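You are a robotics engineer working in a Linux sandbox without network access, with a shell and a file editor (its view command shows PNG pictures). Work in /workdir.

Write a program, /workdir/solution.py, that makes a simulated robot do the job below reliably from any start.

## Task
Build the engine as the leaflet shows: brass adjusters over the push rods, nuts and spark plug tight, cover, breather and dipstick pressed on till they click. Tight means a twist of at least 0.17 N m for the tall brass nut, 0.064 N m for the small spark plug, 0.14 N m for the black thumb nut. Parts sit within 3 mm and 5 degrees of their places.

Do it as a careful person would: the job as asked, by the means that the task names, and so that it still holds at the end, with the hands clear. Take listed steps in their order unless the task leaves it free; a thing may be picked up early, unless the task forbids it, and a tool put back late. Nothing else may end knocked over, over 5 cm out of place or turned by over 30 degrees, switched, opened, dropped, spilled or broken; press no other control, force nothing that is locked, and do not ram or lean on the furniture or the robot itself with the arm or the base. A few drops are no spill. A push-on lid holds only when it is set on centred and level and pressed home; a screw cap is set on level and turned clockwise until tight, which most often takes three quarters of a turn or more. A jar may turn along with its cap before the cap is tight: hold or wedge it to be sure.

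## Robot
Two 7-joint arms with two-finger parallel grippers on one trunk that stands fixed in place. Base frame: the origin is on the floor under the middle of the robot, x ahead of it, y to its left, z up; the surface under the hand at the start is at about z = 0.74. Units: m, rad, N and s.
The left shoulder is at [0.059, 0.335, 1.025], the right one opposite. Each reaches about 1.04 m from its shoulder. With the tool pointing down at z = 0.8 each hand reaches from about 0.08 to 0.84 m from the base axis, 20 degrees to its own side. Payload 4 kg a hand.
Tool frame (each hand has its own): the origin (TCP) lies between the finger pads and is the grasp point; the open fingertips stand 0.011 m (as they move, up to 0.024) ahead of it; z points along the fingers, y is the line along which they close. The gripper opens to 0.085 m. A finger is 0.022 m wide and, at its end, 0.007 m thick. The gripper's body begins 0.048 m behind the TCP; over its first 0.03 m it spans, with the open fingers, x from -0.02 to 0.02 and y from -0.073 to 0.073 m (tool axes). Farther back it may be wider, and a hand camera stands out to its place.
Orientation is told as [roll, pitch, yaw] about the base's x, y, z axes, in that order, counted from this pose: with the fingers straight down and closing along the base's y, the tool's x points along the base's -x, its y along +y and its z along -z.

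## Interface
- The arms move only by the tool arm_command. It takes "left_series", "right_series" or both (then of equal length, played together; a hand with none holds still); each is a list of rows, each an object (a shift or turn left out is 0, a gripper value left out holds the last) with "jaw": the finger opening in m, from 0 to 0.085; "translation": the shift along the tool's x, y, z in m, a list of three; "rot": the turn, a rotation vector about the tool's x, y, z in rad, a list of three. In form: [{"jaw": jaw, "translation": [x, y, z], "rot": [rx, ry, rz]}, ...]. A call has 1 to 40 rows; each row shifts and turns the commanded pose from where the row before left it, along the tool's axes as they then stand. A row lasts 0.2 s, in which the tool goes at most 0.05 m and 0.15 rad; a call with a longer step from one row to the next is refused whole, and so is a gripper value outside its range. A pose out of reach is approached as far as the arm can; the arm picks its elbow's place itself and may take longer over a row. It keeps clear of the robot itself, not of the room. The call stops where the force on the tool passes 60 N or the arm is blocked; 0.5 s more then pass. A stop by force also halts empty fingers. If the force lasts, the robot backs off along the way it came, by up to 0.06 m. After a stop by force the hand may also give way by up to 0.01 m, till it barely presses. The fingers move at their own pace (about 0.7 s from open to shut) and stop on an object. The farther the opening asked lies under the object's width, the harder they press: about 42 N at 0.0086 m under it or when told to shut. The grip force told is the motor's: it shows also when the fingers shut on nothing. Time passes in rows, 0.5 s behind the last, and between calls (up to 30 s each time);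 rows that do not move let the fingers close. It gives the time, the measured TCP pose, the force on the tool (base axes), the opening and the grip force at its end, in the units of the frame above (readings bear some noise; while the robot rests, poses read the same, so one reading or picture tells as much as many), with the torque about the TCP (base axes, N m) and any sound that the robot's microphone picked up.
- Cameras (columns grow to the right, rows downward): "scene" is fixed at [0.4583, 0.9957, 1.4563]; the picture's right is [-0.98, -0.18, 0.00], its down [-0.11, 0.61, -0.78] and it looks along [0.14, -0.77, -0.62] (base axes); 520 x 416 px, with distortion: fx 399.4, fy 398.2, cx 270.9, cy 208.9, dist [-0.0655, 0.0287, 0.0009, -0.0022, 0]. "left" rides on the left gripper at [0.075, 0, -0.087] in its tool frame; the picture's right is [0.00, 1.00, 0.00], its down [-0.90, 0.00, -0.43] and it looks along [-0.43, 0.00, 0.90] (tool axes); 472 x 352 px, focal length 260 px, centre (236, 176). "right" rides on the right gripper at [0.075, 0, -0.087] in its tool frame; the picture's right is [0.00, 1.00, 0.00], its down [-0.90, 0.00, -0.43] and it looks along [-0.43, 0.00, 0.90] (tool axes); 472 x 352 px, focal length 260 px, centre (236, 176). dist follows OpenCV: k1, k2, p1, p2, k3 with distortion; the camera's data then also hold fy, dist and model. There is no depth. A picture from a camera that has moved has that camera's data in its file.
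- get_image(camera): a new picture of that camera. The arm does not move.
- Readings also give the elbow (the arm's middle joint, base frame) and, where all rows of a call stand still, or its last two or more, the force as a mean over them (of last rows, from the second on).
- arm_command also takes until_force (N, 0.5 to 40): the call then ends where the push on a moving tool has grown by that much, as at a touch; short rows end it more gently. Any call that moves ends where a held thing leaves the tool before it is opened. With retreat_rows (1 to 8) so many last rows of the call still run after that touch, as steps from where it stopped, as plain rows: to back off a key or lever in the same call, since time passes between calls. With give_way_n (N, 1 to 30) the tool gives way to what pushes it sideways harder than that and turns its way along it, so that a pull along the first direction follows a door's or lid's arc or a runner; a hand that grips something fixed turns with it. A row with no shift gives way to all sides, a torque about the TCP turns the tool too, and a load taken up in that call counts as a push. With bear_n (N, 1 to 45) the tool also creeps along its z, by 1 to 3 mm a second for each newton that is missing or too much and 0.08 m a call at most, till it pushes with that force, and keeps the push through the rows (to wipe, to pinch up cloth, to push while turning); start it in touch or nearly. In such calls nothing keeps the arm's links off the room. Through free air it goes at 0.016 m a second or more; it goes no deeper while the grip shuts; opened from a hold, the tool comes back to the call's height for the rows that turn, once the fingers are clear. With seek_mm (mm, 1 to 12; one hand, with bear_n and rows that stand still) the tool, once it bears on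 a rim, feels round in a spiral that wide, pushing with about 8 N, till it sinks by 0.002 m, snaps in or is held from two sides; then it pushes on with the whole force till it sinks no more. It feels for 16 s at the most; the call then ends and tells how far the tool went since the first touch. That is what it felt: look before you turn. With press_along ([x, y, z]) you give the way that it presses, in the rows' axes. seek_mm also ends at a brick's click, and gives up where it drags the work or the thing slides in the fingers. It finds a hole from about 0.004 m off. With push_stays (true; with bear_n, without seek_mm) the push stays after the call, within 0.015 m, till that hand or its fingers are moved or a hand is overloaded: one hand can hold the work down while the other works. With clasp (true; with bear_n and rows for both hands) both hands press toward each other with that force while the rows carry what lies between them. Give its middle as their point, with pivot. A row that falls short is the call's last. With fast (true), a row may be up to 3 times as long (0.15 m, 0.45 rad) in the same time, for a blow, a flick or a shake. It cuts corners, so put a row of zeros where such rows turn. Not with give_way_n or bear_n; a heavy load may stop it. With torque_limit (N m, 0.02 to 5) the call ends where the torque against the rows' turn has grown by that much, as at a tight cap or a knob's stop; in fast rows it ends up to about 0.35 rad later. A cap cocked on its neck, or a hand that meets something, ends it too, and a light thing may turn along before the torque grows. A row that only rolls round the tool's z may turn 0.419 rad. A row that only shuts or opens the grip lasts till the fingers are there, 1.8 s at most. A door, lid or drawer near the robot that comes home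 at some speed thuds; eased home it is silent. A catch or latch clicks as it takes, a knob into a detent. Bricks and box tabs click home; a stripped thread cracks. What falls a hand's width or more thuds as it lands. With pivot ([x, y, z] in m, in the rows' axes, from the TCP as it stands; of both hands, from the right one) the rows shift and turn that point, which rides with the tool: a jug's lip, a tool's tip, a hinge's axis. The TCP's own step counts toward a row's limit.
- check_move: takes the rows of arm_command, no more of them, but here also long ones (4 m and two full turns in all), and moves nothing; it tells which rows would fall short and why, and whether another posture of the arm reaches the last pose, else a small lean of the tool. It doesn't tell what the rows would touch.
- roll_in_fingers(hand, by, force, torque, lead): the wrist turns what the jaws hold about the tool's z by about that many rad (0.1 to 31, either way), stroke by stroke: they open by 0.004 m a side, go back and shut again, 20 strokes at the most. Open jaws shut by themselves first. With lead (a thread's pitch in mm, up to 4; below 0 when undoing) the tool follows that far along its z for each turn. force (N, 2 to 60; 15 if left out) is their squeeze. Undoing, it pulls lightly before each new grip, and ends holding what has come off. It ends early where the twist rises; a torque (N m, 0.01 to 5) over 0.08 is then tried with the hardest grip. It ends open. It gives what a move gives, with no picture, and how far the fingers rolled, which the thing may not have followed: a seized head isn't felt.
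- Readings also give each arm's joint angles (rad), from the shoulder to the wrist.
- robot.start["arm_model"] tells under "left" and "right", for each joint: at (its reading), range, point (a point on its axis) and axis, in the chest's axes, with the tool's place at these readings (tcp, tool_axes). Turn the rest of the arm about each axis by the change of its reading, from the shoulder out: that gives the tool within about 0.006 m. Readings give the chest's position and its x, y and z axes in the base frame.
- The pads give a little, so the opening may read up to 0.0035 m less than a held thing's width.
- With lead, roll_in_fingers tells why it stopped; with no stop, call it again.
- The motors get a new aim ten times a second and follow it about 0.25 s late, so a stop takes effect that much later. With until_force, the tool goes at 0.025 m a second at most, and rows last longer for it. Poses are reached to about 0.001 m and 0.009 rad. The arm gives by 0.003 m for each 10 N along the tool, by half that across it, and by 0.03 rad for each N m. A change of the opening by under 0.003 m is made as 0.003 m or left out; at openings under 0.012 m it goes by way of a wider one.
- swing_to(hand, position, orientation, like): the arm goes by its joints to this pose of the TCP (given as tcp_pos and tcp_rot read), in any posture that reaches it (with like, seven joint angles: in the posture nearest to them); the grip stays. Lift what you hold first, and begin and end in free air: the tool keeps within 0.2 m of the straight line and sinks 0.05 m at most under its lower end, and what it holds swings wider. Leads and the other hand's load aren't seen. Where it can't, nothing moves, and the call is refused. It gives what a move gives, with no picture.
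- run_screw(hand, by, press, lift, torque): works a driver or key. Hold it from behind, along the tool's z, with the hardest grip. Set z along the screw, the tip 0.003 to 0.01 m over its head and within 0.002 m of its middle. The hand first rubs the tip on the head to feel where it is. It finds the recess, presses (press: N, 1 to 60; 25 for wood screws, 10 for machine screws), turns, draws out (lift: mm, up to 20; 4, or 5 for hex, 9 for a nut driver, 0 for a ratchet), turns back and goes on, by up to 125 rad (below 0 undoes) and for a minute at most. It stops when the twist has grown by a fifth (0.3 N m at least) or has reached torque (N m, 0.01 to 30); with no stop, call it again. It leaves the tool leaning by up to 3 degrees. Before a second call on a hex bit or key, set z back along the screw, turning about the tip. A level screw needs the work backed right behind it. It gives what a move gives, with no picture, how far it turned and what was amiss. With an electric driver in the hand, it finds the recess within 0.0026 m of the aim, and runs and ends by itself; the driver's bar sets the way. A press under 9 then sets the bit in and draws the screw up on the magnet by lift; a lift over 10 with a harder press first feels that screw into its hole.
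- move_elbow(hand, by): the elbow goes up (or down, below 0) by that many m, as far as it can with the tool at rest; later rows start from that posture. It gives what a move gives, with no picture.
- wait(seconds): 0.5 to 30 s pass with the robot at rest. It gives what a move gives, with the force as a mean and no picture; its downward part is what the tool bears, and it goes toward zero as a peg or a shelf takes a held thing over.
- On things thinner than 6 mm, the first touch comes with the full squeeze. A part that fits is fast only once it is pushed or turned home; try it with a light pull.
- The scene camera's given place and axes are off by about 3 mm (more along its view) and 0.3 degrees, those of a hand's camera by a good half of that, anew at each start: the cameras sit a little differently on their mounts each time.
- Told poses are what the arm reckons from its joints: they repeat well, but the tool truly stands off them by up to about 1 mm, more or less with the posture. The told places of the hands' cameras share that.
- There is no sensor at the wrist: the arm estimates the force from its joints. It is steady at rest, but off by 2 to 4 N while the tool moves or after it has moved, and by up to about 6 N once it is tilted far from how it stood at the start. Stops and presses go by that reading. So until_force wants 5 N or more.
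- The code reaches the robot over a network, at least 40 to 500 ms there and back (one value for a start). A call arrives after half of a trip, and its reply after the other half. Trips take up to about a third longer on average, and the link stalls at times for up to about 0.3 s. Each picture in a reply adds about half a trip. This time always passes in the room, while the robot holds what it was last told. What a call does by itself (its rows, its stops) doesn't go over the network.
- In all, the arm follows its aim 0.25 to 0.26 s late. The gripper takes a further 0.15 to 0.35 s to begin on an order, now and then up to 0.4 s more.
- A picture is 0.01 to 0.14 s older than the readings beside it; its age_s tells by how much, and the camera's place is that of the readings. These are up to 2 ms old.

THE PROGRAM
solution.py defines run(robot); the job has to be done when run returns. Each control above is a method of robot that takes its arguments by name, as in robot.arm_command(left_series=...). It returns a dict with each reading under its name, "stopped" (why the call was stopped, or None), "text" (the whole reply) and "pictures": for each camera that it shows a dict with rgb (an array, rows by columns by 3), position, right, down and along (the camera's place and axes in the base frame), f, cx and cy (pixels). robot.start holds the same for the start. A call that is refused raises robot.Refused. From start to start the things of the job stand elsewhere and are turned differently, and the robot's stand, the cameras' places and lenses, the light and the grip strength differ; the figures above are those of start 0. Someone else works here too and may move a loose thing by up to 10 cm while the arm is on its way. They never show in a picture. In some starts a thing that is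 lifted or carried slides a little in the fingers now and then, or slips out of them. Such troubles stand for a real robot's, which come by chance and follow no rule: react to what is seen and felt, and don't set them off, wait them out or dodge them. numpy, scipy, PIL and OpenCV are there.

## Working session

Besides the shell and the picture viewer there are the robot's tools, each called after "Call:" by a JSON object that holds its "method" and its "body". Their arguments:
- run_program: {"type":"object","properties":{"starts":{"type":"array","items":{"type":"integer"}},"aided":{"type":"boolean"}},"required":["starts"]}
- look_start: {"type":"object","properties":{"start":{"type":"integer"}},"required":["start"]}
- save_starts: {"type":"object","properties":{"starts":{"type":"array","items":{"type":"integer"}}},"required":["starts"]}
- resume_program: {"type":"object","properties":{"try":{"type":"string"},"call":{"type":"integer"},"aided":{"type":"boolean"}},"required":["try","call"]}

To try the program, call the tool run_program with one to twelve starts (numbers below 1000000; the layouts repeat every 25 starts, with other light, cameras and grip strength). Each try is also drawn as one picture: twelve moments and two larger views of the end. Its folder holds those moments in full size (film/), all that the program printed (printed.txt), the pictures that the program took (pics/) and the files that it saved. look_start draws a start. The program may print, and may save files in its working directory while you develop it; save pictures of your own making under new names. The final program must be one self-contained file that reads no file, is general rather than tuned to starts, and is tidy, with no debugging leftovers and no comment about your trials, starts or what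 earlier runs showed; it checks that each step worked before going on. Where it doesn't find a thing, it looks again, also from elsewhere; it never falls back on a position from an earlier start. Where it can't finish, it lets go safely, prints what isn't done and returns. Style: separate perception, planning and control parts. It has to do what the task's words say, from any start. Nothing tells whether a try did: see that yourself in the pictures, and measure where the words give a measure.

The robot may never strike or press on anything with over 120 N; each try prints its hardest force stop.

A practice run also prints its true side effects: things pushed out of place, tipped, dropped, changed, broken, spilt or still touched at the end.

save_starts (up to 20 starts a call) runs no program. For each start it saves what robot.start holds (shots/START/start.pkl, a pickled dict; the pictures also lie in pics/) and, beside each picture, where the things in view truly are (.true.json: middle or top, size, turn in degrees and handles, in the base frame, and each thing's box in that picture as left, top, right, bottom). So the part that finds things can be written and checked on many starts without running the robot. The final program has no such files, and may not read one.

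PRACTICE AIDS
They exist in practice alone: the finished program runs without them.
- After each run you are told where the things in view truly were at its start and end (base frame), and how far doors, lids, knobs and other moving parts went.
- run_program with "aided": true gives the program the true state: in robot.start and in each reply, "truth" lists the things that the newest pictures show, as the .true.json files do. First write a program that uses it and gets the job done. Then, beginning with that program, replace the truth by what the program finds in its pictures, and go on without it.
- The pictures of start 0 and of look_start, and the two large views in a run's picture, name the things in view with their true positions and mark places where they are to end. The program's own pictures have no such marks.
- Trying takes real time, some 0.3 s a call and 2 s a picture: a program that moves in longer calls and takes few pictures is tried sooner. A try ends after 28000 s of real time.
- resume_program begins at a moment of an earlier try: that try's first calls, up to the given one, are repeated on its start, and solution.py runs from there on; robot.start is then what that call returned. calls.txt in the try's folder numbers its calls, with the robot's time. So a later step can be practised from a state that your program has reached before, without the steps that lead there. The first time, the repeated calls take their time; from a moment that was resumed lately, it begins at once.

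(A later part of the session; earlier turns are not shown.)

```bash
cd /workdir; cat src/30_parts.py src/35_steps.py
```

```text
# --- The kit. A part's frame has its origin under the middle of its bore or axis, and lies
# --- parallel to the engine's once the part is fitted: z up, the push rods toward -x.

TABLE = 0.74
STUDS = [(x, y) for x in (30, -30) for y in (40, -40)]
VALVE_LINES = (10.5, -10.5)
ROCKER_STUD, PLUG_HOLE, OIL_TUBE, NIPPLE = (-22, 0), (30, 0), (-32, -108), (30, -108)


ROUND = 24  # the symmetry of a round part
UPRIGHT, LYING, UPSIDE_DOWN = np.eye(4), turn(y=-math.pi / 2), turn(x=math.pi)
ON_ANY_SIDE = (UPRIGHT, LYING, turn(y=math.pi / 2), turn(x=math.pi / 2), turn(x=-math.pi / 2), UPSIDE_DOWN)


class Part(Shape):
    """A named shape. symmetry counts the turns about z that leave it as it was; attitudes
    are the ways that it can lie, the usual one first; it may be set down in the first steady ones."""

    def __init__(self, name, *solids, spacing=1.2, symmetry=1, attitudes=(UPRIGHT,), steady=2):
        super().__init__(*solids, spacing=spacing)
        self.name, self.symmetry = name, symmetry
        self.rests = [shift(*-apply(attitude, self.middle)[:2], -apply(attitude, self.hull)[:, 2].min())
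                      @ attitude for attitude in attitudes]
        self.steady_rests = self.rests[:steady]

    def can_turn(self, place):
        """Whether a turn about the vertical makes a difference to it at this pose."""
        return self.symmetry != ROUND or abs(place[2, 2]) < 0.9

    def look_alikes(self, place):
        """The turns about the vertical after which it looks much the same, but is not."""
        if self.symmetry == ROUND:
            return (0, math.pi) if self.can_turn(place) else (0,)
        return np.arange(4 // self.symmetry) * math.pi / 2

    def seen_from_above(self, rest):
        """Coloured points on it and their colours, and points just outside its outline."""
        points, colours = self.visible_patches(rest, 10 * UP, most=40)
        edges = apply(rest, self.visible_edges(10 * rest[2, :3])[0])
        outline = cv2.convexHull(edges[:, :2].astype(np.float32))[:, 0]
        halo, tangents = along_outline(outline, 0.04)
        heights = edges[np.linalg.norm(edges[:, :2] - halo[:, None], axis=2).argmin(1), 2]
        halo = lifted(halo, heights) + np.cross(lifted(tangents), UP) * min(4 * MM + 0.1 * self.radius, 0.015)
        return points, colours, halo


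def flange(zs, **looks):
    return Solid((-60, 46), (-52, 52), zs, 8, **looks)


def plate(name, height, colour, *marks, **traits):
    """A flange with the bore, the push rods' window and the holes for the studs."""
    return Part(name, flange((0, height), colour=colour, edges="t"), hole(41.3, height), *marks,
                Solid((-51.3, -34.7), (-18.2, 18.2), (height, height), 3, edges="t"),
                *[hole(6.5, height, x, y) for x, y in STUDS], spacing=2.5, **traits)


def walls(xs, ys, zs, thickness):
    spans = [((x, x + thickness), ys) for x in (xs[0], xs[1] - thickness)]
    spans += [(xs, (y, y + thickness)) for y in (ys[0], ys[1] - thickness)]
    return [Solid(*span, zs, colour="metal", edges="") for span in spans]


CRANKCASE = Part(
    "crankcase",
    Solid((-79, 70), (-143, 124), (0, 6), colour="red", edges="tb"),
    Solid((-78, -68), (-50, 50), (5, 6.2), edges=""),
    Solid((-68, 58), (-62, 62), (6, 70), 14, edges=""),
    Solid((-54, 54), (-128, -50), (6, 46), 12, edges=""),
    flange((70, 80), colour="metal", edges="t"),
    rod(40.5, (80, 117), edges="ts"),
    rod(73.5, (-101.7, -77.7), 0, 46.7, colour="black", frame=ALONG_Y),
    rod(20, (-110, -62), 0, 46.7, edges="", frame=ALONG_Y),
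    rod(19.8, (46, 94.7), *OIL_TUBE, edges="ts"), hole(10.7, 94.7, *OIL_TUBE),
    rod(18, (46, 68), *NIPPLE, edges="ts"), rod(9.6, (68, 80), *NIPPLE, edges=""),
    *[hole(10.7, 80, -43, y) for y in VALVE_LINES],
    *[rod(11, (6, 12), x, y, edges="") for x in (-69, 60) for y in (-133, 114)],
    *[rod(5.5, (80, 177), x, y, edges="ts") for x, y in STUDS], spacing=3)
SOCKETS = [(105, 20, 12.3, 14), (63, 20, 12.3, 14), (21, 18, 10.5, 17),  # y, outside, inside, top
           (-21, 14.5, 6.5, 33), (-63, 14.5, 6.5, 33), (-105, 20, 11.5, 51)]
RACK = Part(
    "rack", Solid((-20.2, 20.2), (-124, 124), (0, 3.5), colour="slate", edges="t"),
    *[rod(outside, (3.5, top), 0, y, edges="ts" if top > 20 else "") for y, outside, _, top in SOCKETS],
    *[hole(inside, top, 0, y) for y, _, inside, top in SOCKETS], spacing=2.5)
GASKET_REST = Part(
    "gasket rest", Solid((-24, 24), (-126, 126), (0, 2), colour="wood", edges="t"),
    *[Solid((-45, 45), (y - 4, y + 4), (2, 12), colour="wood", edges="t") for y in (-97, -39, 39, 97)],
    spacing=4, symmetry=2)
LEAFLET = Part(
    "leaflet", Solid((0, 304), (-213, 213), (-2, 0), colour="white", edges="t", frame=turn(y=-60 * DEG)),
    Solid((5, 200), (-215, 215), (0, 8), edges=""), spacing=8)

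FOLLOWER = Part(
    "cam follower",
    rod(11, (0, 12), colour="metal", edges="bs"), rod(11.5, (12, 14.7), edges="tb"),
    rod(11.5, (14.7, 27), colour="metal", edges="s"), rod(10.7, (27, 28), colour="metal", edges="t"),
    spacing=1, symmetry=ROUND, attitudes=(UPRIGHT, LYING))
BASE_GASKET = plate("base gasket", 1.5, "yellow")
HEAD_GASKET = plate("head gasket", 1.5, "copper")
BARREL = plate("barrel", 56, "black", hole(44.5, 56))
HEAD = Part(
    "cylinder head", flange((0, 26), colour="metal", edges="t"), *[hole(6.5, 26, x, y) for x, y in STUDS],
    hole(9.5, 26, *PLUG_HOLE), hole(19, 26, *PLUG_HOLE), rod(5.5, (26, 69), *ROCKER_STUD, edges="ts"),
    *walls((-58, 14), (-24, 24), (26, 34), 4), *walls((-54.6, 10.6), (-20.5, 20.5), (26, 41.5), 2.7),
    Solid((-54.6, 10.6), (-20.5, 20.5), (41.5, 41.5), 3, edges="t"),
    Solid((-51.9, 7.9), (-17.8, 17.8), (41.5, 41.5), 1, edges="t"),
    *[hole(6, 26, -43, y) for y in VALVE_LINES], *[rod(15, (26, 41), 0, y, edges="t") for y in VALVE_LINES],
    spacing=2.5)
NUT = Part(
    "brass nut", rod(14.7, (0, 16.9), colour="yellow"), rod(22, (16.9, 30), colour="yellow"), hole(5.7, 30),
    symmetry=ROUND, attitudes=(LYING, UPRIGHT, UPSIDE_DOWN))
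SPARK_PLUG = Part(
    "spark plug", rod(10, (0, 10), edges="bs"), rod(17, (10, 21), colour="metal", edges="ts"),
    rod(12.4, (21, 57), colour="white", edges="ts"), rod(5.8, (57, 66), colour="metal", edges="ts"),
    symmetry=ROUND, attitudes=(LYING,))
PUSH_ROD = Part("push rod", rod(5.7, (0, 92), colour="metal"), symmetry=ROUND, attitudes=(LYING,))
ROCKER = Part(
    "rocker", Solid((-8.1, 8.1), (-6.6, 6.6), (0, 32.3), 1.5, "metal", "t"), hole(5.9, 32.3),
    *[Solid(xs, (y - 3.8, y + 3.8), (-8, 0), colour="black", edges="t", frame=shift(z=0.030) @ turn(y=slope))
      for y in VALVE_LINES for xs, slope in (((-25, 1), -0.2), ((-1, 24), 0.2))],
    *[rod(7.8, (25, 30.4), -20.5, y, colour="yellow", edges="t") for y in VALVE_LINES])
THUMB_NUT = Part(
    "thumb nut", rod(14, (0, 3.5), colour="black", edges="b"), rod(21.7, (3.5, 14), colour="black"),
    hole(5.8, 14), symmetry=ROUND, attitudes=(UPRIGHT, LYING, UPSIDE_DOWN))
COVER = Part(
    "rocker cover", Solid((-35.6, 35.6), (-23.7, 23.7), (0, 43), 4, "red"),
    *[Solid((-27, 27), (y - 1.5, y + 1.5), (43, 45), edges="t") for y in (-12, -4, 4, 12)],
    spacing=2.5, symmetry=2, attitudes=ON_ANY_SIDE, steady=4)
DIPSTICK = Part(
    "dipstick", rod(4.5, (0, 35.5), colour="metal", edges="s"), rod(11, (35.5, 44.5), colour="black", edges="s"),
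    rod(19.3, (44.5, 63.7), colour="yellow"), symmetry=ROUND, attitudes=(LYING,))
BREATHER = Part(
    "breather", rod(17.4, (0, 10), colour="black", edges="bs"), rod(28.7, (10, 13), edges=""),
    rod(27.9, (13, 26), colour="blue", edges="bs"), rod(28.7, (26, 29.2), colour="metal", edges="t"),
    symmetry=ROUND, attitudes=(UPRIGHT, LYING, UPSIDE_DOWN))

# Where parts stand in the rack, as y and the height of the foot.
RACKED = {SPARK_PLUG: ((21, 7),), PUSH_ROD: ((-21, 5), (-63, 5))}
GASKETS, GASKET_LEVEL = (BASE_GASKET, HEAD_GASKET), 12 * MM


# --- How each part can be held, and the steps of the leaflet ---

@dataclass(eq=False)
class Hold:
    """The tool's pose and the pinched point in a part's frame, and the opening on it; the jaws
    may open wider by play. In a rough hold the part may turn as the fingers close."""
    tool: np.ndarray
    point: np.ndarray
    width: float
    play: float
    cost: float
    rough: bool = False


def holds(point, width, bites, yaws=(0,), pitches=(0,), play=14, cost=0.0):
    """Holds about a point of a part, in mm and degrees. Each bite tells how far that point
    lies aside of the pads' middle and how far behind their tips."""
    deepest = max(depth for _, depth in bites)
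    return [Hold(tool_pose(np.array(point) * MM, yaw * DEG, pitch * DEG)
                 @ shift(aside * MM, 0, depth * MM - fingertip(width * MM)),
                 np.array(point) * MM, width * MM, play * MM, cost + 0.06 * abs(aside) + 0.2 * (deepest - depth))
            for aside, depth in bites for yaw in yaws for pitch in pitches]


def either_way(*angles):
    return sorted({sign * angle for angle in angles for sign in (1, -1)})


BITES = ((0, 7), (5, 7), (-5, 7), (0, 4), (6, 2.5), (-6, 2.5))
SLANTS = either_way(0, 15, 30, 45, 60, 75, 90)
ANY_SLANT = SLANTS + either_way(105, 120, 135)
GASKET_HOLDS = holds((-55.6, 0, 0), 8.9, ((0, 5.5), (5, 5.5), (-5, 5.5), (0, -0.5)), either_way(90), play=6)
HOLDS = {
    FOLLOWER: holds((0, 0, 23), 11.8, BITES, pitches=SLANTS),
    BASE_GASKET: GASKET_HOLDS,
    BARREL: holds((-26.5, 0, 45), 14.9, ((0, 7),), either_way(90), play=6),
    HEAD_GASKET: GASKET_HOLDS,
    HEAD: holds((-8, 0, 27), 47.9, ((0, 0),), (0, 180)) + holds((-8, 0, 29), 47.9, ((0, 0),), (0, 180), (12, -12), cost=2),
    NUT: holds((0, 0, 24), 22.1, BITES, pitches=ANY_SLANT),
    SPARK_PLUG: holds((0, 0, 48), 11.9, BITES, pitches=SLANTS),
    PUSH_ROD: (holds((0, 0, 84), 5.9, ((0, 7),), pitches=SLANTS)
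               + holds((0, 0, 78), 5.9, ((0, 2.2),), pitches=(90, -90), cost=1)),
    ROCKER: holds((0, 0, 26), 28.4, ((0, 7), (0, 4), (7, 6), (-7, 6)), (0, 180), SLANTS),
    THUMB_NUT: (holds((0, 0, 10), 21.5, BITES, pitches=SLANTS)
                + holds((0, 0, 5), 21.5, ((0, 1),), pitches=(135, -135), cost=1)),
    COVER: (holds((0, 0, 34), 47.9, ((0, 10), (0, 5)), pitches=either_way(0, 15, 30, 45))
            + holds((0, 0, 22), 47.9, ((0, 3),), pitches=either_way(45, 90, 135), cost=1)
            + holds((0, 0, 22), 71.2, ((0, 3),), (90,), either_way(0, 45, 90, 135), play=12, cost=2)),
    DIPSTICK: holds((0, 0, 55), 19.3, BITES, pitches=SLANTS + either_way(105, 120)),
    BREATHER: holds((0, 0, 22), 28.4, BITES, pitches=ANY_SLANT),
}


class Step:
    """One part to fit. Heights are those of its foot in the engine's frame, in mm.

    The way in begins at the mouth. A light push takes the part down to rest, or else to its
    seat; from rest it is screwed on with the torque, or pressed on. It may fall the last
    drop mm by itself. The host is the thing to aim by.
    """

    def __init__(self, part, at, seat, mouth, host, rest=None, drop=0, torque=None):
        self.part, self.host, self.torque = part, host, torque
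        self.seat = shift(*np.array([*at, seat]) * MM)
        self.travel = 0.0 if rest is None else (rest - seat) * MM
        self.way_in, self.drop = (mouth - seat) * MM - self.travel, drop * MM


THREAD_PITCH = 1 * MM
STEPS = [
    *[Step(FOLLOWER, (-43, y), 63, 80, CRANKCASE, drop=8) for y in VALVE_LINES],
    Step(BASE_GASKET, (0, 0), 80, 177, CRANKCASE, drop=22),
    Step(BARREL, (0, 0), 81.5, 177, CRANKCASE),
    Step(HEAD_GASKET, (0, 0), 137.5, 177, CRANKCASE, drop=10),
    Step(HEAD, (0, 0), 139, 177, CRANKCASE),
    *[Step(NUT, STUDS[k], 165, 177, CRANKCASE, rest=171, torque=0.28) for k in (0, 3, 1, 2)],
    Step(SPARK_PLUG, PLUG_HOLE, 154, 165, HEAD, rest=159, torque=0.12),
    *[Step(PUSH_ROD, (-43, y), 91, 165, HEAD, drop=25) for y in VALVE_LINES],
    Step(ROCKER, ROCKER_STUD, 165, 208, HEAD, drop=4),
    Step(THUMB_NUT, ROCKER_STUD, 197, 208, HEAD, rest=203, torque=0.25),
    Step(COVER, ROCKER_STUD, 173, 181, HEAD, rest=175.5),
    Step(DIPSTICK, OIL_TUBE, 50, 59.2, CRANKCASE, rest=52.5),
    Step(BREATHER, NIPPLE, 69.7, 80, CRANKCASE, rest=71.3),
]
```

```bash
cd /workdir; cat src/40_vision.py src/50_kinematics.py
```

```text
# =============================================================================
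# Perception: pictures, and finding shapes in them by their colours and edges.
# =============================================================================

class Picture:
    """A picture with its camera's pose and, once that is known, the gripper that shows in it."""

    def __init__(self, data):
        axes = np.column_stack([data["right"], data["down"], data["along"]])
        self.stand_at(pose(data["position"], Rotation.from_matrix(axes).as_matrix()))
        self.focal = data["f"]
        self.centre = np.array([data["cx"], data["cy"]]) - 0.5
        self.rgb = np.asarray(data["rgb"], np.float32)
        self.size = np.array(self.rgb.shape[1::-1])
        self.tones = cv2.GaussianBlur(np.log(self.rgb + 25), (0, 0), 0.5)
        self.gripper = None

    def stand_at(self, camera):
        self.camera, self.eye, self.to_camera = camera, camera[:3, 3], inverse(camera)

    def project(self, points):
        local = apply(self.to_camera, points)
        return local[..., :2] / np.maximum(local[..., 2:], 1e-3) * self.focal + self.centre

    def frames(self, points, border=3):
        pixels = self.project(points)
        return ((pixels > border) & (pixels < self.size - 1 - border)).all(-1)

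    def shows(self, points, things=()):
        """Which of the points are in the picture, hidden neither by the gripper nor by the things."""
        shown = self.frames(points)
        for screen in filter(None, [self.gripper, *things]):
            shown[shown] = ~screen.hides(points[shown], self.eye)
        return shown

    def share_of(self, shape, place, things=()):
        """How much (0 to 1) of the side that the shape turns to the camera is in view."""
        points = shape.visible_patches(place, self.eye, most=20)[0]
        return self.shows(points, things).sum() / max(len(points), 1)

    def outline(self, shape, place, things=()):
        """The edge points of the shape that show, with their pixels and normals in the picture."""
        points, tangents = shape.visible_edges(apply(inverse(place), self.eye))
        shown = self.shows(apply(place, points), things)
        points, tangents = points[shown], tangents[shown]
        pixels = self.project(apply(place, points))
        runs = unit(self.project(apply(place, points + 0.1 * MM * tangents)) - pixels)
        return points, pixels, runs[:, ::-1] * [1, -1]

    @cached_property
    def colour_maps(self):
        """For each of the colours, how well each pixel matches it, with the mat as the yardstick."""
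        logs = np.log(cv2.GaussianBlur(self.rgb, (0, 0), 0.6) + 8)
        tints = np.stack([logs[..., 0] - logs[..., 1], logs[..., 2] - logs[..., 1], logs[..., 1]])
        greenish = (np.abs(tints[0] + 0.22) < 0.11) & (np.abs(tints[1] + 0.18) < 0.13)
        mat = np.median(tints[:, greenish], 1) if greenish.mean() > 0.02 else np.array([-0.22, -0.18, 4.8])
        tints = (tints - mat[:, None, None]).astype(np.float32)
        maps = [np.prod([np.clip(0.5 + np.minimum(tint - low, high - tint) / softness, 0, 1)
                         for tint, (low, high), softness in zip(tints, ranges, (0.08, 0.08, 0.25))], 0)
                for ranges in COLOURS.values()]
        return np.array(maps, np.float16)

    def discounted(self, things):
        """The same picture, but where the things may account for the colours, these count for
        less, and the mat is not missed."""
        masks = {is_red: np.zeros(self.size[::-1], np.uint8) for is_red in (False, True)}
        for thing in [self.gripper, *things]:
            for body in thing.shape.bodies:
                corners = apply(thing.pose, body.corners)
                if apply(self.to_camera, corners)[:, 2].min() > 0.01:
                    outline = cv2.convexHull(np.rint(self.project(corners)).astype(np.int32))
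                    cv2.fillConvexPoly(masks[body.colour == "red"], outline, 1)
        anything, red = (cv2.dilate(mask, np.ones((5, 5))) > 0 for mask in masks.values())
        other = copy.copy(self)
        other.edge_maps, other.colour_maps = self.edge_maps, self.colour_maps.copy()
        for colour, layer in zip(COLOURS, other.colour_maps):
            layer[anything | red if colour == "red" else anything] *= 0.65
        other.colour_maps[COLOUR_NUMBERS["mat"], anything | red] = 0.8
        return other

    @cached_property
    def edge_maps(self):
        """For each of twelve normals, how clearly an edge runs across it at each pixel."""
        across, down = (cv2.Scharr(self.tones, cv2.CV_32F, *d) / 32 for d in ((1, 0), (0, 1)))
        xx, xy, yy = ((a * b).sum(2) for a, b in ((across, across), (across, down), (down, down)))
        angles = np.arange(12) * math.pi / 6
        maps = [((xx - yy) * math.cos(a) + 2 * xy * math.sin(a)) / (xx + yy + 0.06 ** 2) for a in angles]
        return np.array([cv2.GaussianBlur(m, (0, 0), 0.8) for m in maps], np.float16)

    def look_up(self, maps, layers, points):
        """The maps' values, each point in its own layer, where the points fall."""
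        pixels = np.clip(np.rint(self.project(points)), 0, self.size - 1).astype(int)
        return maps[layers, pixels[..., 1], pixels[..., 0]].astype(np.float32)

    def edge_scores(self, shape, place, shifts, things=()):
        """How well the shape's edges lie on the picture's after each shift, and how many show."""
        points, _, normals = self.outline(shape, place, things)
        if len(points) < 8:
            return np.zeros(len(shifts)), 0
        some = some_of(np.arange(len(points)), 160)
        layers = np.rint(np.arctan2(normals[some, 1], normals[some, 0]) * 12 / math.pi).astype(int) % 12
        moved = apply(place, points[some]) + shifts[:, None]
        return self.look_up(self.edge_maps, layers, moved).mean(1), len(points)

    def colour_scores(self, shape, place, shifts, things=()):
        """How well the shape's colours match the picture's after each shift, and how many show."""
        points, colours = shape.visible_patches(place, self.eye)
        shown = self.shows(points, things)
        if not shown.any():
            return np.zeros(len(shifts)), 0
        return self.look_up(self.colour_maps, colours[shown], points[shown] + shifts[:, None]).mean(1), shown.sum()

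    def nearest_edges(self, pixels, normals, reach):
        """For each pixel, how far along its normal an edge lies, and how clear that is (0 to 1)."""
        steps = np.arange(-2 * math.ceil(reach) - 2, 2 * math.ceil(reach) + 3) / 2
        lines = pixels[:, None] + steps[:, None] * normals[:, None]
        aside = normals[:, None, ::-1] * [1, -1]
        profiles = sum(sample(self.tones, lines + k * aside) for k in (-0.8, 0, 0.8)) / 3
        slopes = np.linalg.norm(profiles[:, 2:] - profiles[:, :-2], axis=2)
        before, here, after = slopes[:, :-2], slopes[:, 1:-1], slopes[:, 2:]
        clarity = np.where((here >= before) & (here > after), here ** 2 / (here ** 2 + 0.12 ** 2), 0)
        offsets = steps[2:-2] + 0.25 * (after - before) / np.maximum(2 * here - before - after, 1e-6)
        best = np.argmax(clarity * np.sqrt(here) * np.exp(-(steps[2:-2] / reach) ** 2), 1)
        rows = np.arange(len(pixels))
        return np.clip(offsets[rows, best], -reach - 1, reach + 1), clarity[rows, best]


def sample(image, pixels):
    """The image's values at an array (rows by columns by 2) of pixels."""
    return cv2.remap(image, pixels.astype(np.float32), None, cv2.INTER_LINEAR,
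                     borderMode=cv2.BORDER_REPLICATE)


def grid(spans, step, axes=np.eye(3)):
    """Shifts on a grid that reaches this far to both sides along each of the axes."""
    lines = [np.arange(-round(span / step), round(span / step) + 1) * step for span in spans]
    return np.stack(np.meshgrid(*lines), -1).reshape(-1, len(spans)) @ axes[:, :len(spans)].T


@dataclass
class Sighting:
    """A pose for a shape, with how well its edges and its colours (0 to 1) bear it out."""
    pose: np.ndarray
    edges: float
    colours: float

    @property
    def score(self):
        return math.sqrt(max(self.edges, 0) * self.colours)


class View:
    """What some pictures show between the things that are known to be there."""

    def __init__(self, pictures, things=()):
        self.pictures, self.things = list(pictures), list(things)

    def scores(self, shape, place, shifts=np.zeros((1, 3))):
        """How well the edges and how well the colours match after each of the shifts."""
        means = []
        for measure in (Picture.edge_scores, Picture.colour_scores):
            results = [measure(picture, shape, place, shifts, self.things) for picture in self.pictures]
            total = sum((scores * count for scores, count in results), np.zeros(len(shifts)))
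            means.append(total / max(sum(count for _, count in results), 1))
        return means

    def judge(self, shape, place):
        edges, colours = self.scores(shape, place)
        return Sighting(place, float(edges[0]), float(colours[0]))

    def best_of(self, shape, places, shifts, costs=0.0):
        """The best match among the poses after any of the shifts."""
        best = []
        for place in places:
            edges, colours = self.scores(shape, place, shifts)
            totals = edges + 0.5 * colours - costs
            best.append((totals.max(), shift(*shifts[totals.argmax()]) @ place))
        return max(best, key=lambda pair: pair[0])[1]

    def fit(self, shape, guess, freedom, about=None, reaches=(3, 2, 1.5, 1.5)):
        """Moves the shape from the guess until its edges lie on those of the pictures.

        freedom is the spread allowed in three shifts and three turns, in the axes of about
        (by default the base's, at the shape's middle); 0 holds that one fixed.
        """
        about = shift(*apply(guess, shape.middle)) if about is None else about
        held, spread = inverse(about) @ guess, np.array(freedom, float)
        basis = np.diag(spread)[spread > 0]

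        def placed(values):
            twist = values @ basis
            return about @ shift(*twist[:3]) @ turn(*twist[3:]) @ held

        values = np.zeros(len(basis))
        for reach in reaches:
            nudged = [placed(values + 0.01 * nudge) for nudge in np.eye(len(basis))]
            slopes, offsets, clarity = self._edge_offsets(shape, placed(values), nudged, reach)
            slopes, step = slopes / 0.01, np.zeros(len(basis))
            for _ in range(4):
                weights = clarity / (1 + ((offsets - slopes @ step) / (0.4 * reach)) ** 2) ** 2
                step = np.linalg.solve(slopes.T * weights @ slopes + np.eye(len(basis)),
                                       slopes.T @ (weights * offsets) - values)
            values = values + step
        return placed(values)

    def _edge_offsets(self, shape, place, nudged, reach):
        """For each edge point: how far each nudged pose moves it, and the edge found near it."""
        rows = [(np.zeros((0, len(nudged))), np.zeros(0), np.zeros(0))]
        for picture in self.pictures:
            points, pixels, normals = picture.outline(shape, place, self.things)
            if len(points):
                moved = np.array([picture.project(apply(other, points)) - pixels for other in nudged])
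                rows.append((np.sum(moved * normals, 2).T, *picture.nearest_edges(pixels, normals, reach)))
        return [np.concatenate(column) for column in zip(*rows)]

    def best_for(self, part, place, count=3):
        """The view through those of its pictures that show the part fullest and closest."""
        middle = apply(place, part.middle)

        def worth(picture):
            return picture.share_of(part, place, self.things) / np.linalg.norm(picture.eye - middle)

        return View(sorted(self.pictures, key=worth, reverse=True)[:count], self.things)

    def settle(self, part, place, reach, spin):
        """A sighting of a part that rests within reach and within the angle spin of this pose."""
        turns = part.can_turn(place)
        while True:
            middle, step = apply(place, part.middle), max(reach / 7, 0.6 * MM)
            angles = np.linspace(-spin, spin, 5) if turns else [0]
            places = [spun(place, angle, middle) for angle in angles]
            place = self.best_of(part, places, grid([reach] * 2, step))
            if reach < 7 * MM and (spin < 0.15 or not turns):
                break
            reach, spin = reach / 2, spin / 2.5
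        return self.judge(part, self.fit(part, place, (3 * MM, 3 * MM, 0, 0, 0, 0.05 * turns)))

    def candidates(self, part, rest, spots, most):
        """Rough poses, the likeliest first, for the part lying like rest on one of the spots:
        its colours show inside its outline, and the mat outside."""
        points, colours, halo = part.seen_from_above(rest)
        main = np.bincount(colours).argmax()
        own = points[colours == main]
        anchor = own[np.argmin(np.linalg.norm(own - own.mean(0), axis=1) + 1.2 * np.maximum(own[:, 2] - 0.06, 0))]
        centring = shift(-anchor[0], -anchor[1], 0)
        seen = self._matches(spots + UP * anchor[2], main)
        likely = np.nansum(seen, 0) > 0.3 * np.maximum(np.isfinite(seen).sum(0), 1)
        spots, shown = spots[likely], np.isfinite(seen[:, likely])
        if not len(spots):
            return []
        count = max(24, round(part.radius / (5 * MM))) if part.can_turn(rest) else 1
        frames = [turn(z=2 * math.pi * k / count) @ centring for k in range(count)]
        scores = np.array([self._mean_match(spots, shown, apply(frame, points), colours)
                           * self._mean_match(spots, shown, apply(frame, halo), COLOUR_NUMBERS["mat"])
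                           for frame in frames])
        found = []
        while len(found) < most and scores.max() > 0.15:
            row, column = np.unravel_index(scores.argmax(), scores.shape)
            found.append(shift(*spots[column]) @ frames[row] @ rest)
            scores[:, np.linalg.norm(spots - spots[column], axis=1) < min(0.5 * part.radius, 0.04)] = 0
        return found

    def _matches(self, points, colour):
        """For each picture and point, how well it has the colour; not a number where it is hidden."""
        matches = np.array([picture.look_up(picture.colour_maps, colour, points) for picture in self.pictures])
        promising = matches.max(0) > 0.4
        for picture, row in zip(self.pictures, matches):
            shown = promising.copy()
            shown[promising] = picture.shows(points[promising], self.things)
            row[~shown] = np.nan
        return matches

    def _mean_match(self, spots, shown, offsets, colours):
        """For each spot, how well the points round it have their colours in the pictures that show it."""
        total, count = np.zeros(len(spots)), np.full(len(spots), 0.3 * len(offsets))
        for picture, mask in zip(self.pictures, shown):
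            probes = spots[mask, None] + offsets
            inside = picture.frames(probes)
            total[mask] += np.sum(picture.look_up(picture.colour_maps, colours, probes) * inside, 1)
            count[mask] += inside.sum(1)
        return total / count

    def search(self, part, rest, spots, most):
        """Sightings of the part lying like rest on one of the spots."""
        return [self.best_for(part, rough).identify(part, rough, min(3 * MM + part.radius / 4, 0.025))
                for rough in self.candidates(part, rest, spots, most)]

    def identify(self, part, rough, reach):
        """A sighting of the part within reach of the rough pose, which may be the wrong way round."""
        guesses = [spun(rough, angle, apply(rough, part.middle)) for angle in part.look_alikes(rough)]
        return max((self.settle(part, guess, reach, min(reach / part.radius, 0.4)) for guess in guesses),
                   key=lambda sighting: sighting.score)


class Camera:
    """A hand's camera. It sits a little off the place that its pictures tell."""

    def __init__(self):
        self.told_mount = self.mount = CAMERA_MOUNT
        self.calibrated = False

    def calibrate(self, shots, tools):
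        """Learns the true mount from how the open fingers show in shots from these tool poses."""
        view = View(Picture(shot) for shot in shots)
        told = [apply(inverse(tool), picture.eye) for tool, picture in zip(tools, view.pictures)]
        self.told_mount = pose(np.mean(told, 0), CAMERA_MOUNT[:3, :3])
        for picture in view.pictures:
            picture.stand_at(CAMERA_MOUNT)
        shifts = grid([9 * MM] * 3, 0.75 * MM)
        scores = sum(picture.edge_scores(OPEN_PADS, np.eye(4), shifts)[0] for picture in view.pictures)
        pads = view.fit(OPEN_PADS, shift(*shifts[scores.argmax()]), [20 * MM] * 3 + [0.002] * 3,
                        reaches=(2, 1.5, 1.5, 1.5))
        self.mount, self.calibrated = inverse(pads) @ CAMERA_MOUNT, True

    def picture(self, shot, opening):
        picture = Picture(shot)
        tool = picture.camera @ inverse(self.told_mount)
        picture.stand_at(tool @ self.mount)
        picture.gripper = Thing(fingers(round(opening / MM)), tool)
        return picture


def sight_load(picture, load):
    """A sighting, in the tool's frame, of the load. Its weight may have slid it between the pads
    or swung it, either as it was lifted or as it hangs now."""
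    view, tool, part = View([picture]), picture.gripper.pose, load.shape
    slides, options = np.arange(11) * MM, []
    for down in (load.down, -tool[2, :3]):
        shifts = slides[:, None] * (tool[:3, :3] @ unit(down * [1, 0, 1]))
        for place, angle in load.droops(down):
            edges, colours = view.scores(part, tool @ place, shifts)
            totals = edges + 0.5 * colours - 8 * slides - 0.3 * angle - 0.07 * (slides + angle > 0)
            options.append((totals.max(), shift(*shifts[totals.argmax()]) @ tool @ place))
    best = max(options, key=lambda option: option[0])[1]
    stayed = np.allclose(best, tool @ load.pose)
    freedom = (0.5 * MM, 0.1 * MM, 0.5 * MM, 0.001, 0.003, 0.001) if stayed else (MM, 0.3 * MM, MM, 0.02, 0.02, 0.005)
    sighting = view.judge(part, view.fit(part, best, freedom, about=tool @ shift(*load.pinch)))
    return Sighting(inverse(tool) @ sighting.pose, sighting.edges, sighting.colours)


# =============================================================================
# Planning: what the arms can reach.
# =============================================================================

class Kinematics:
    """One arm as shoulder, elbow and wrist, with the elbow free to swivel about their line."""

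    LIMITS = np.array([3.05, 2.19, 3.05, 2.53, 3.05, 2.04, 3.05])
    UPPER_ARM, FOREARM, HAND = 0.4208, 0.3143, 0.309

    def __init__(self, start, side):
        chest = np.array(start["chest position"])
        points = np.array(start["arm_model"][side]["point"]) + chest
        self.shoulder = np.array([points[0, 0], points[0, 1], points[1, 2]])
        self.outward = 1 if side == "left" else -1
        self.handy = np.array([0.48, 0.2 * self.outward, TABLE])
        self.parking = tool_pose((0.42, 0.68 * self.outward, 1.0), 150 * DEG * self.outward)
        self.signs = np.array([-1, 1, 1, 1, 1, 1, 1] if side == "left" else [1, 1, -1, 1, -1, 1, -1])

    def solve(self, tools, swivel=0.3):
        """The joint angles and the reach to spare for each of the tool poses."""
        tools = np.asarray(tools).reshape(-1, 4, 4)
        to_wrist = tools[:, :3, 3] - self.HAND * tools[:, :3, 2] - self.shoulder
        span, along = np.linalg.norm(to_wrist, axis=1), unit(to_wrist)
        upward = unit(UP - along * along[:, 2:])
        sideways = self.outward * np.cross(upward, along)
        spare = self.UPPER_ARM + self.FOREARM - span
        span = np.clip(span, 0.15, self.UPPER_ARM + self.FOREARM - 0.001)
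        foot = (self.UPPER_ARM ** 2 - self.FOREARM ** 2 + span ** 2) / (2 * span)
        height = np.sqrt(self.UPPER_ARM ** 2 - foot ** 2)
        out = math.cos(swivel) * upward + math.sin(swivel) * sideways
        upper = along * foot[:, None] + out * height[:, None]
        fore = unit(along * span[:, None] - upper)
        hinge = unit(np.cross(upper, fore))
        hand = np.stack([np.cross(hinge, fore), hinge, fore], 1) @ tools[:, :3, :3]
        level = unit(np.cross(UP, upper))
        angles = np.stack([
            np.arctan2(upper[:, 1], upper[:, 0]),
            np.arccos(np.clip(unit(upper)[:, 2], -1, 1)),
            np.arctan2(np.sum(np.cross(level, hinge) * unit(upper), 1), np.sum(level * hinge, 1)),
            np.arccos(np.clip(np.sum(unit(upper) * fore, 1), -1, 1)),
            np.arctan2(hand[:, 1, 2], hand[:, 0, 2]),
            np.arccos(np.clip(hand[:, 2, 2], -1, 1)),
            np.arctan2(-hand[:, 2, 1], hand[:, 2, 0])], 1)
        return angles * self.signs, spare

    def ease(self, tools, roll_matters=True):
        """From 1 (comfortable) down to 0 (at the arm's limits) and below, for each tool pose."""
        angles, spare = self.solve(tools)
        room = self.LIMITS - np.abs(angles)
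        lean = angles[:, 1] * np.cos(angles[:, 2])  # at 0 the shoulder may turn over
        terms = [spare / 0.05, (lean - 0.1) / 0.2, (room[:, 3] - 0.1) / 0.3, (room[:, 4] - 0.7) / 0.6,
                 (room[:, 5] - 0.05) / 0.2, (angles[:, 5] - 0.3) / 0.3]
        if roll_matters:
            terms.append((room[:, 6] - 0.2) / 0.5)
        return np.minimum(np.min(terms, 0), 1.0)

    def elbow_sag(self, tool, joints):
        """How far the elbow is under its highest place for this tool pose."""
        return self.UPPER_ARM * (math.cos(self.solve(tool, swivel=0)[0][0, 1]) - math.cos(joints[1]))

    def way(self, start, roll, targets, step):
        """Poses straight from target to target, rolling the way that keeps the last joint,
        now at roll, off its stops."""
        poses = [start]
        for target in targets:
            options = []
            for turns in (0, 1, -1):
                leg = glide(poses[-1], target, step, extra_turns=turns)
                rolls = np.unwrap(self.solve([poses[-1]] + leg)[0][:, 6])
                rolls += roll - rolls[0]
                options.append((max(np.abs(rolls[1:]).max(), self.LIMITS[6] - 0.1), len(leg), leg, rolls[-1]))
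            _, _, leg, roll = min(options, key=lambda option: option[:2])
            poses += leg
        return poses[1:]
```

```bash
cd /workdir; cat src/55_planning.py
```

```text
# --- Room for the gripper ---

@lru_cache(maxsize=None)
def gripper_points(opening_mm):
    """Points over the pads, and over the rest of the gripper; its back is left out."""
    def spread(solids, spacing):
        samples = [solid.face_samples(spacing * MM) for solid in solids]
        return np.vstack([points[normals[:, 2] > -0.5] for points, normals in samples])
    pads = [solid for solid in fingers(opening_mm).solids if solid.corners[:, 2].max() > 0]
    links = [solid for solid in fingers(opening_mm).solids if solid not in pads]
    return spread(pads, 3), np.vstack([spread(links, 7), spread(HAND_BODY, 12)])


def whole_gripper(opening):
    return np.vstack(gripper_points(round(opening / MM)))


class Room:
    """Grades the room that the gripper has between things: 0 none, 1 tight, 2 fair, 3 ample."""

    PLAYS = np.array([0, 5, 9, 14]) * MM
    COSTS = np.array([math.inf, 2.5, 0.7, 0])

    def __init__(self, things):
        self.tight, self.fair, self.ample = (HeightMap(things, margin * MM) for margin in (1, 4, 8))

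    def _points(self, width):
        """The gripper as it is just before it closes on this width, but reaching as deep as after."""
        opening = width + self.PLAYS[1]
        return [points + UP * (fingertip(width) - fingertip(opening))
                for points in gripper_points(round(opening / MM))]

    def grades(self, tools, width):
        pads, rest = self._points(width)
        grades = np.zeros(len(tools), int)
        for grade, (for_pads, for_rest, headroom) in enumerate(
                ((self.tight, self.fair, 3), (self.fair, self.ample, 3), (self.ample, self.ample, 12))):
            for heights, points, least in ((for_pads, pads, 0.4), (for_rest, rest, headroom)):
                left = np.flatnonzero(grades == grade)
                grades[left[heights.clearance(tools[left], points) < least * MM]] -= 10
            grades[grades == grade] += 1
        return grades % 10

    def headroom(self, tool, width):
        """How far the gripper can go down from this pose."""
        pads, rest = self._points(width)
        return min(self.tight.clearance(tool, pads)[0], self.fair.clearance(tool, rest)[0] - 2 * MM)


# --- Which hand takes a part how, and where to ---

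APPROACH, SHORT_APPROACH = 0.07, 0.035  # the straight way down to a part, and back up


@dataclass
class Grip:
    """A part's pose, the same turned by its symmetry to suit a hold, and the opening to come and go with."""
    resting: np.ndarray
    place: np.ndarray
    opening: float


@dataclass
class Leg:
    """One carry of a thing, to its seat if final, or else to a spot on the mat."""
    thing: Thing
    hand: "Hand"
    hold: Hold
    take: Grip
    leave: Grip
    final: bool
    cost: float


class Grips:
    """The best grip on a part at each of some poses, for each hand and each of the holds."""

    def __init__(self, part, holds, places, room, hands, tilt_cost=0.5):
        self.holds, self.hold_costs = holds, np.array([hold.cost for hold in holds])
        turns = np.array([turn(z=2 * math.pi * k / part.symmetry) for k in range(part.symmetry)])
        self.places = np.array(places)[:, None] @ turns
        tools = self.places[:, :, None] @ np.array([hold.tool for hold in self.holds])
        usable = (np.abs(tools[..., 2, 1]) < 0.1) & (tools[..., 2, 2] < 0.05)
        costs = np.full((len(hands), *usable.shape), math.inf)
        for hand, table in zip(hands, costs):
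            table[usable] = hand_costs(hand, tools[usable]) + tilt_cost * tilt_costs(tools[usable])
        widths = np.broadcast_to([hold.width for hold in self.holds], usable.shape)
        self.grades = np.zeros(usable.shape, int)
        for width in {hold.width for hold in self.holds}:
            chosen = np.isfinite(costs).any(0) & (widths == width)
            self.grades[chosen] = room.grades(tools[chosen], width)
        costs = np.moveaxis(costs + Room.COSTS[self.grades], 0, 2)
        self.turns, self.costs = costs.argmin(1), costs.min(1)

    def grip(self, place, hand, hold):
        best = self.turns[place, hand, hold]
        play = min(Room.PLAYS[self.grades[place, best, hold]], self.holds[hold].play)
        return Grip(self.places[place, 0], self.places[place, best], self.holds[hold].width + play)


def tilt_costs(tools):
    """Steep fingers are better, and so is a steep view."""
    fingers_tilt = np.arccos(np.clip(-tools[:, 2, 2], -1, 1))
    camera_tilt = np.arccos(np.clip(-tools[:, 2, :3] @ CAMERA_MOUNT[:3, 2], -1, 1))
    return (fingers_tilt / (40 * DEG)) ** 2 + (camera_tilt / (60 * DEG)) ** 2


def hand_costs(hand, tools, approach=APPROACH):
    """What it costs the hand to come down to each pose: strain, turning, and earlier failures there."""
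    ease = np.minimum(hand.kinematics.ease(tools), hand.kinematics.ease(raised(tools, approach)))
    costs = np.where(ease > 0.05, 3 * (1 - ease) ** 2, math.inf) + 0.1 * angles_to(tools, hand.aim)
    for failed in hand.failures:
        near = np.linalg.norm(tools[:, :3, 3] - failed[:3, 3], axis=1) < 0.03
        costs += 2 * (near & (angles_to(tools, failed) < 0.4))
    return costs


def angles_to(frames, other):
    return np.arccos(np.clip((np.sum(frames[:, :3, :3] * other[:3, :3], (1, 2)) - 1) / 2, -1, 1))


def free_spots(things, count=3):
    """Clear places on the mat, apart from each other, that both arms can get to."""
    handy = np.array([0.44, 0.0, TABLE])
    spots = handy + grid((0.12, 0.34), 0.02)
    room = np.min([thing.distance(spots + UP * 5 * MM) for thing in things], 0)
    worth = np.minimum(room, 0.09) - 0.1 * np.linalg.norm(spots - handy, axis=1)
    chosen = []
    for _ in range(count):
        chosen.append(spots[worth.argmax()])
        worth[np.linalg.norm(spots - chosen[-1], axis=1) < 0.12] = -1
    return chosen


def rough_holds(thing):
    """Holds across the thing as it lies, from any side, good enough for shifting it."""
    points, found = apply(thing.pose, thing.shape.skin) - thing.middle, []
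    for yaw in np.arange(24) * 15:
        along, across = (points @ turn(z=yaw * DEG)[:3, :2]).T
        low, high = np.percentile(across[np.abs(along) < 12 * MM], (0, 100))
        width = 3 * math.ceil((high - low) / (3 * MM))
        centre = apply(turn(z=yaw * DEG), [0, (low + high) / 2, 0]) + thing.middle
        for pitch, lift in itertools.product(either_way(0, 15, 30, 45), (1.5, 7.5)):
            depth = (-points[:, 2].min() / MM - lift - 11 * abs(math.sin(pitch * DEG))) / math.cos(pitch * DEG)
            if depth > -2 and width < 78:
                hold, = holds(centre / MM, width, ((0, min(depth, 10)),), (yaw,), (pitch,))
                found.append(Hold(inverse(thing.pose) @ hold.tool, apply(inverse(thing.pose), centre),
                                  hold.width, hold.play, 0.1 * lift, rough=True))
    return found


class Router:
    """Plans how a part gets to its seat: in one carry, or with new grips at spots on the mat."""

    REGRIP = 2.5

    def __init__(self, bench, hands):
        self.bench, self.hands = bench, hands

    def leg(self, thing, goal):
        """The first leg of the cheapest way for the thing to the goal, or None."""
        part, things = thing.shape, self.bench.things(without=thing)
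        room = Room([other for other in things if part not in GASKETS or other.shape is not GASKET_REST])
        taking = Grips(part, HOLDS[part], [thing.pose], room, self.hands)
        if np.isinf(taking.costs.min()):
            return None
        seating = Grips(part, HOLDS[part], [goal], room, self.hands, tilt_cost=1.0)
        direct = self._cheapest(thing, taking, seating, final=True)
        if part in GASKETS or direct and direct.cost < taking.costs.min() + seating.costs.min() + self.REGRIP:
            return direct
        resting = Grips(part, HOLDS[part], self._places(part, part.steady_rests, things), room, self.hands)
        onward = seating.costs[0]
        for _ in range(3):
            remaining = (resting.costs + resting.hold_costs + onward).min((1, 2)) + self.REGRIP
            onward = np.minimum(onward, (resting.costs + remaining[:, None, None]).min(0))
        indirect = self._cheapest(thing, taking, resting, remaining[:, None, None])
        return min(filter(None, (direct, indirect)), key=lambda leg: leg.cost, default=None)

    def leg_aside(self, thing):
        """A leg that takes the thing, lying as it does, to a clear spot, or None."""
        part, room = thing.shape, Room(self.bench.things(without=thing))
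        rest = min(part.rests, key=lambda rest: np.linalg.norm(rest[2, :3] - thing.pose[2, :3]))
        places = self._places(part, [rest], self.bench.things())
        for choice in filter(None, (HOLDS[part], rough_holds(thing))) if part not in GASKETS else ():
            leg = self._cheapest(thing, Grips(part, choice, [thing.pose], room, self.hands),
                                 Grips(part, choice, places, room, self.hands))
            if leg:
                return leg
        return None

    def obstacles(self, thing):
        """The loose things that keep the gripper from its best grip on the thing, the worst first."""
        grips = Grips(thing.shape, HOLDS[thing.shape], [thing.pose], Room(self.bench.fixed), self.hands)
        _, hand, hold = np.unravel_index((grips.costs + grips.hold_costs).argmin(), grips.costs.shape)
        grip = grips.grip(0, hand, hold)
        gripper = apply(grip.place @ grips.holds[hold].tool, whole_gripper(grip.opening))
        gaps = {other: other.distance(gripper).min() for other in self.bench.loose if other is not thing}
        return sorted((other for other in gaps if gaps[other] < 0.015), key=gaps.get)

    @staticmethod
    def _places(part, rests, things):
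        return [shift(*spot) @ turn(z=yaw) @ rest for spot in free_spots(things) for rest in rests
                for yaw in np.arange(12 if part.can_turn(rest) else 1) * math.pi / 6]

    def _cheapest(self, thing, taking, leaving, remaining=0.0, final=False):
        costs = taking.costs + taking.hold_costs + leaving.costs + remaining
        place, hand, hold = np.unravel_index(costs.argmin(), costs.shape)
        if np.isinf(costs.min()):
            return None
        return Leg(thing, self.hands[hand], taking.holds[hold], taking.grip(0, hand, hold),
                   leaving.grip(place, hand, hold), final, costs.min())


def upright_tools(point):
    """Poses with the fingers straight down at this point, all round."""
    return np.array([tool_pose(point, yaw) for yaw in np.arange(24) * math.pi / 12])


def screwing_grip(thing, seat, room, hands):
    """A hand, a pose and an opening for turning the thing, with room all round down to its seat."""
    options = []
    for hold in filter(lambda hold: np.allclose(hold.tool[:2, 2:], 0), HOLDS[thing.shape]):
        tools = upright_tools(thing.pose[:3, 3] + hold.tool[:3, 3])
        lowest = raised(tools, seat[2, 3] - thing.pose[2, 3] - 1.5 * MM)
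        crowding = 5 * np.mean(room.grades(lowest, hold.width + 7 * MM) == 0)
        for hand in hands:
            costs = hand_costs(hand, tools, SHORT_APPROACH) + 0.5 * np.abs(hand.kinematics.solve(tools)[0][:, 6])
            options.append((costs.min() + hold.cost + 4 * crowding, hand, tools[costs.argmin()], hold.width + 10 * MM))
    return best_option(options, f"turn the {thing.shape.name}")


def pressing_pose(thing, room, hands):
    """A hand and a pose with its closed fingertips on the middle of the thing's top."""
    top = thing.pose[:3, 3] + UP * thing.shape.hull[:, 2].max()
    tools = upright_tools(top + UP * fingertip(0))
    crowding = Room.COSTS[room.grades(raised(tools, -5 * MM), 0)]
    costs = [hand_costs(hand, tools, SHORT_APPROACH) + crowding for hand in hands]
    return best_option([(cost.min(), hand, tools[cost.argmin()]) for hand, cost in zip(hands, costs)],
                       f"press on the {thing.shape.name}")


def best_option(options, purpose):
    cost, *choice = min(options, key=lambda option: option[0])
    if np.isinf(cost):
        raise Trouble(f"no hand has room to {purpose}")
    return choice


# --- Where to look from, and how to get there ---

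TRAVEL_FLOOR, TRAVEL_MARGIN = TABLE + 0.06, 0.015


def viewpoint(hands, things, screens, target, distance, yaw, slant):
    """A hand and a pose, clear of the things, that show the target past the screens: from about
    this far, with about this yaw of the tool and this angle of the view from the vertical."""
    wishes = np.array(list(itertools.product(np.arange(-12, 12) * 15 * DEG, np.array([-30, -15, 0, 15, 30, 45]) * DEG,
                                             (1, 1.25, 1.5))))
    tools = []
    for turned, slanted, stretch in wishes:
        facing = tool_pose((0, 0, 0), yaw + turned, 25 * DEG - slanted)
        tools.append(shift(*target - apply(facing @ CAMERA_MOUNT, [0, 0, distance * stretch])) @ facing)
    tools = np.array(tools)
    costs = 0.6 * np.abs(wishes[:, 0]) + 3 * np.abs(wishes[:, 1] - slant) + 3 * (wishes[:, 2] - 1)
    heights = HeightMap(things, TRAVEL_MARGIN)
    costs[heights.clearance(tools, whole_gripper(FULLY_OPEN)[::3]) < TRAVEL_MARGIN] = math.inf
    eyes = (tools @ CAMERA_MOUNT)[:, :3, 3]
    hidden = np.zeros(len(eyes), bool)
    for screen in filter(lambda screen: screen.distance(target) > MM, screens):
        hidden |= screen.hides(eyes, target)
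    costs += 5 * hidden
    totals = [costs + hand_costs(hand, tools, approach=0) for hand in hands]
    return best_option([(total.min(), hand, tools[total.argmin()]) for hand, total in zip(hands, totals)], "look")


def taut(heights):
    """The lowest line over the heights that nowhere sags."""
    corners = []
    for k, height in enumerate(heights):
        while len(corners) > 1 and np.interp(corners[-1], (corners[-2], k),
                                             (heights[corners[-2]], height)) >= heights[corners[-1]]:
            corners.pop()
        corners.append(k)
    return np.interp(np.arange(len(heights)), corners, heights[corners])


def ways_over(hand, goal, heights, points):
    """Ways that take these points of the tool's frame up, over the heights and down to the goal:
    first those that come easily to the arm, the plainest of them first."""
    direct = hand.kinematics.way(hand.aim, hand.joints[6], [goal], 0.03)
    halfway = direct[len(direct) // 2]
    detours = [pose(frame[:3, 3] + share * (hand.kinematics.handy - frame[:3, 3]) * [1, 1, 0], frame[:3, :3])
               for share in (0.4, 1) for frame in (halfway, hand.aim, goal)]
    awkward = []
    for targets in [[goal]] + [[detour, goal] for detour in detours]:
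        poses = np.array([hand.aim] + hand.kinematics.way(hand.aim, hand.joints[6], targets, 0.03))
        lifts = ndimage.maximum_filter1d(np.maximum(TRAVEL_MARGIN - heights.clearance(poses, points), 0), 3)
        poses[:, 2, 3] = taut(poses[:, 2, 3] + lifts)
        corners = [hand.aim, *poses, goal]
        way = [step for start, end in zip(corners, corners[1:]) for step in glide(start, end)]
        ease = hand.kinematics.ease(poses, roll_matters=False).min()
        if ease > 0:
            yield way
        else:
            awkward.append((ease, way))
    yield from (way for _, way in sorted(awkward, key=lambda pair: -pair[0]))


# --- Where to feel for a hole ---

class HoleHunt:
    """The chances of where a hole is, near the tool pose centre, as taps keep missing it."""

    CAPTURE, CHAMFER = 0.55 * MM, 1.4 * MM

    def __init__(self, centre):
        across = unit(centre[:3, 1] * [1, 1, 0])
        offsets = grid((4 * MM, 4 * MM), 0.1 * MM)
        self.spots = (centre[:3, 3] + offsets @ np.array([across, np.cross(UP, across), UP]))[:, :2]
        self.beside = (centre[:3, 3] + 3 * MM * across)[:2]
        spread = np.sum((offsets[:, :2] / (0.7 * MM, 0.9 * MM)) ** 2, 1)
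        self.chances = (1 + spread / 4) ** -3

    def miss(self, spot, depth):
        """A tap came to stand this deep under the rim; it sinks a little where the hole is near."""
        distances = np.linalg.norm(self.spots - spot, axis=1)
        if depth > -MM:
            self.chances *= 1 - 0.85 * np.exp(-(distances / self.CAPTURE) ** 4)
        if depth > self.CHAMFER / 2:
            self.chances *= 0.3 + np.exp(-(distances / (self.CAPTURE + self.CHAMFER)) ** 4)

    def next_try(self):
        side = round(math.sqrt(len(self.chances)))
        return self.spots[ndimage.gaussian_filter(self.chances.reshape(side, side), 5).argmax()]
```

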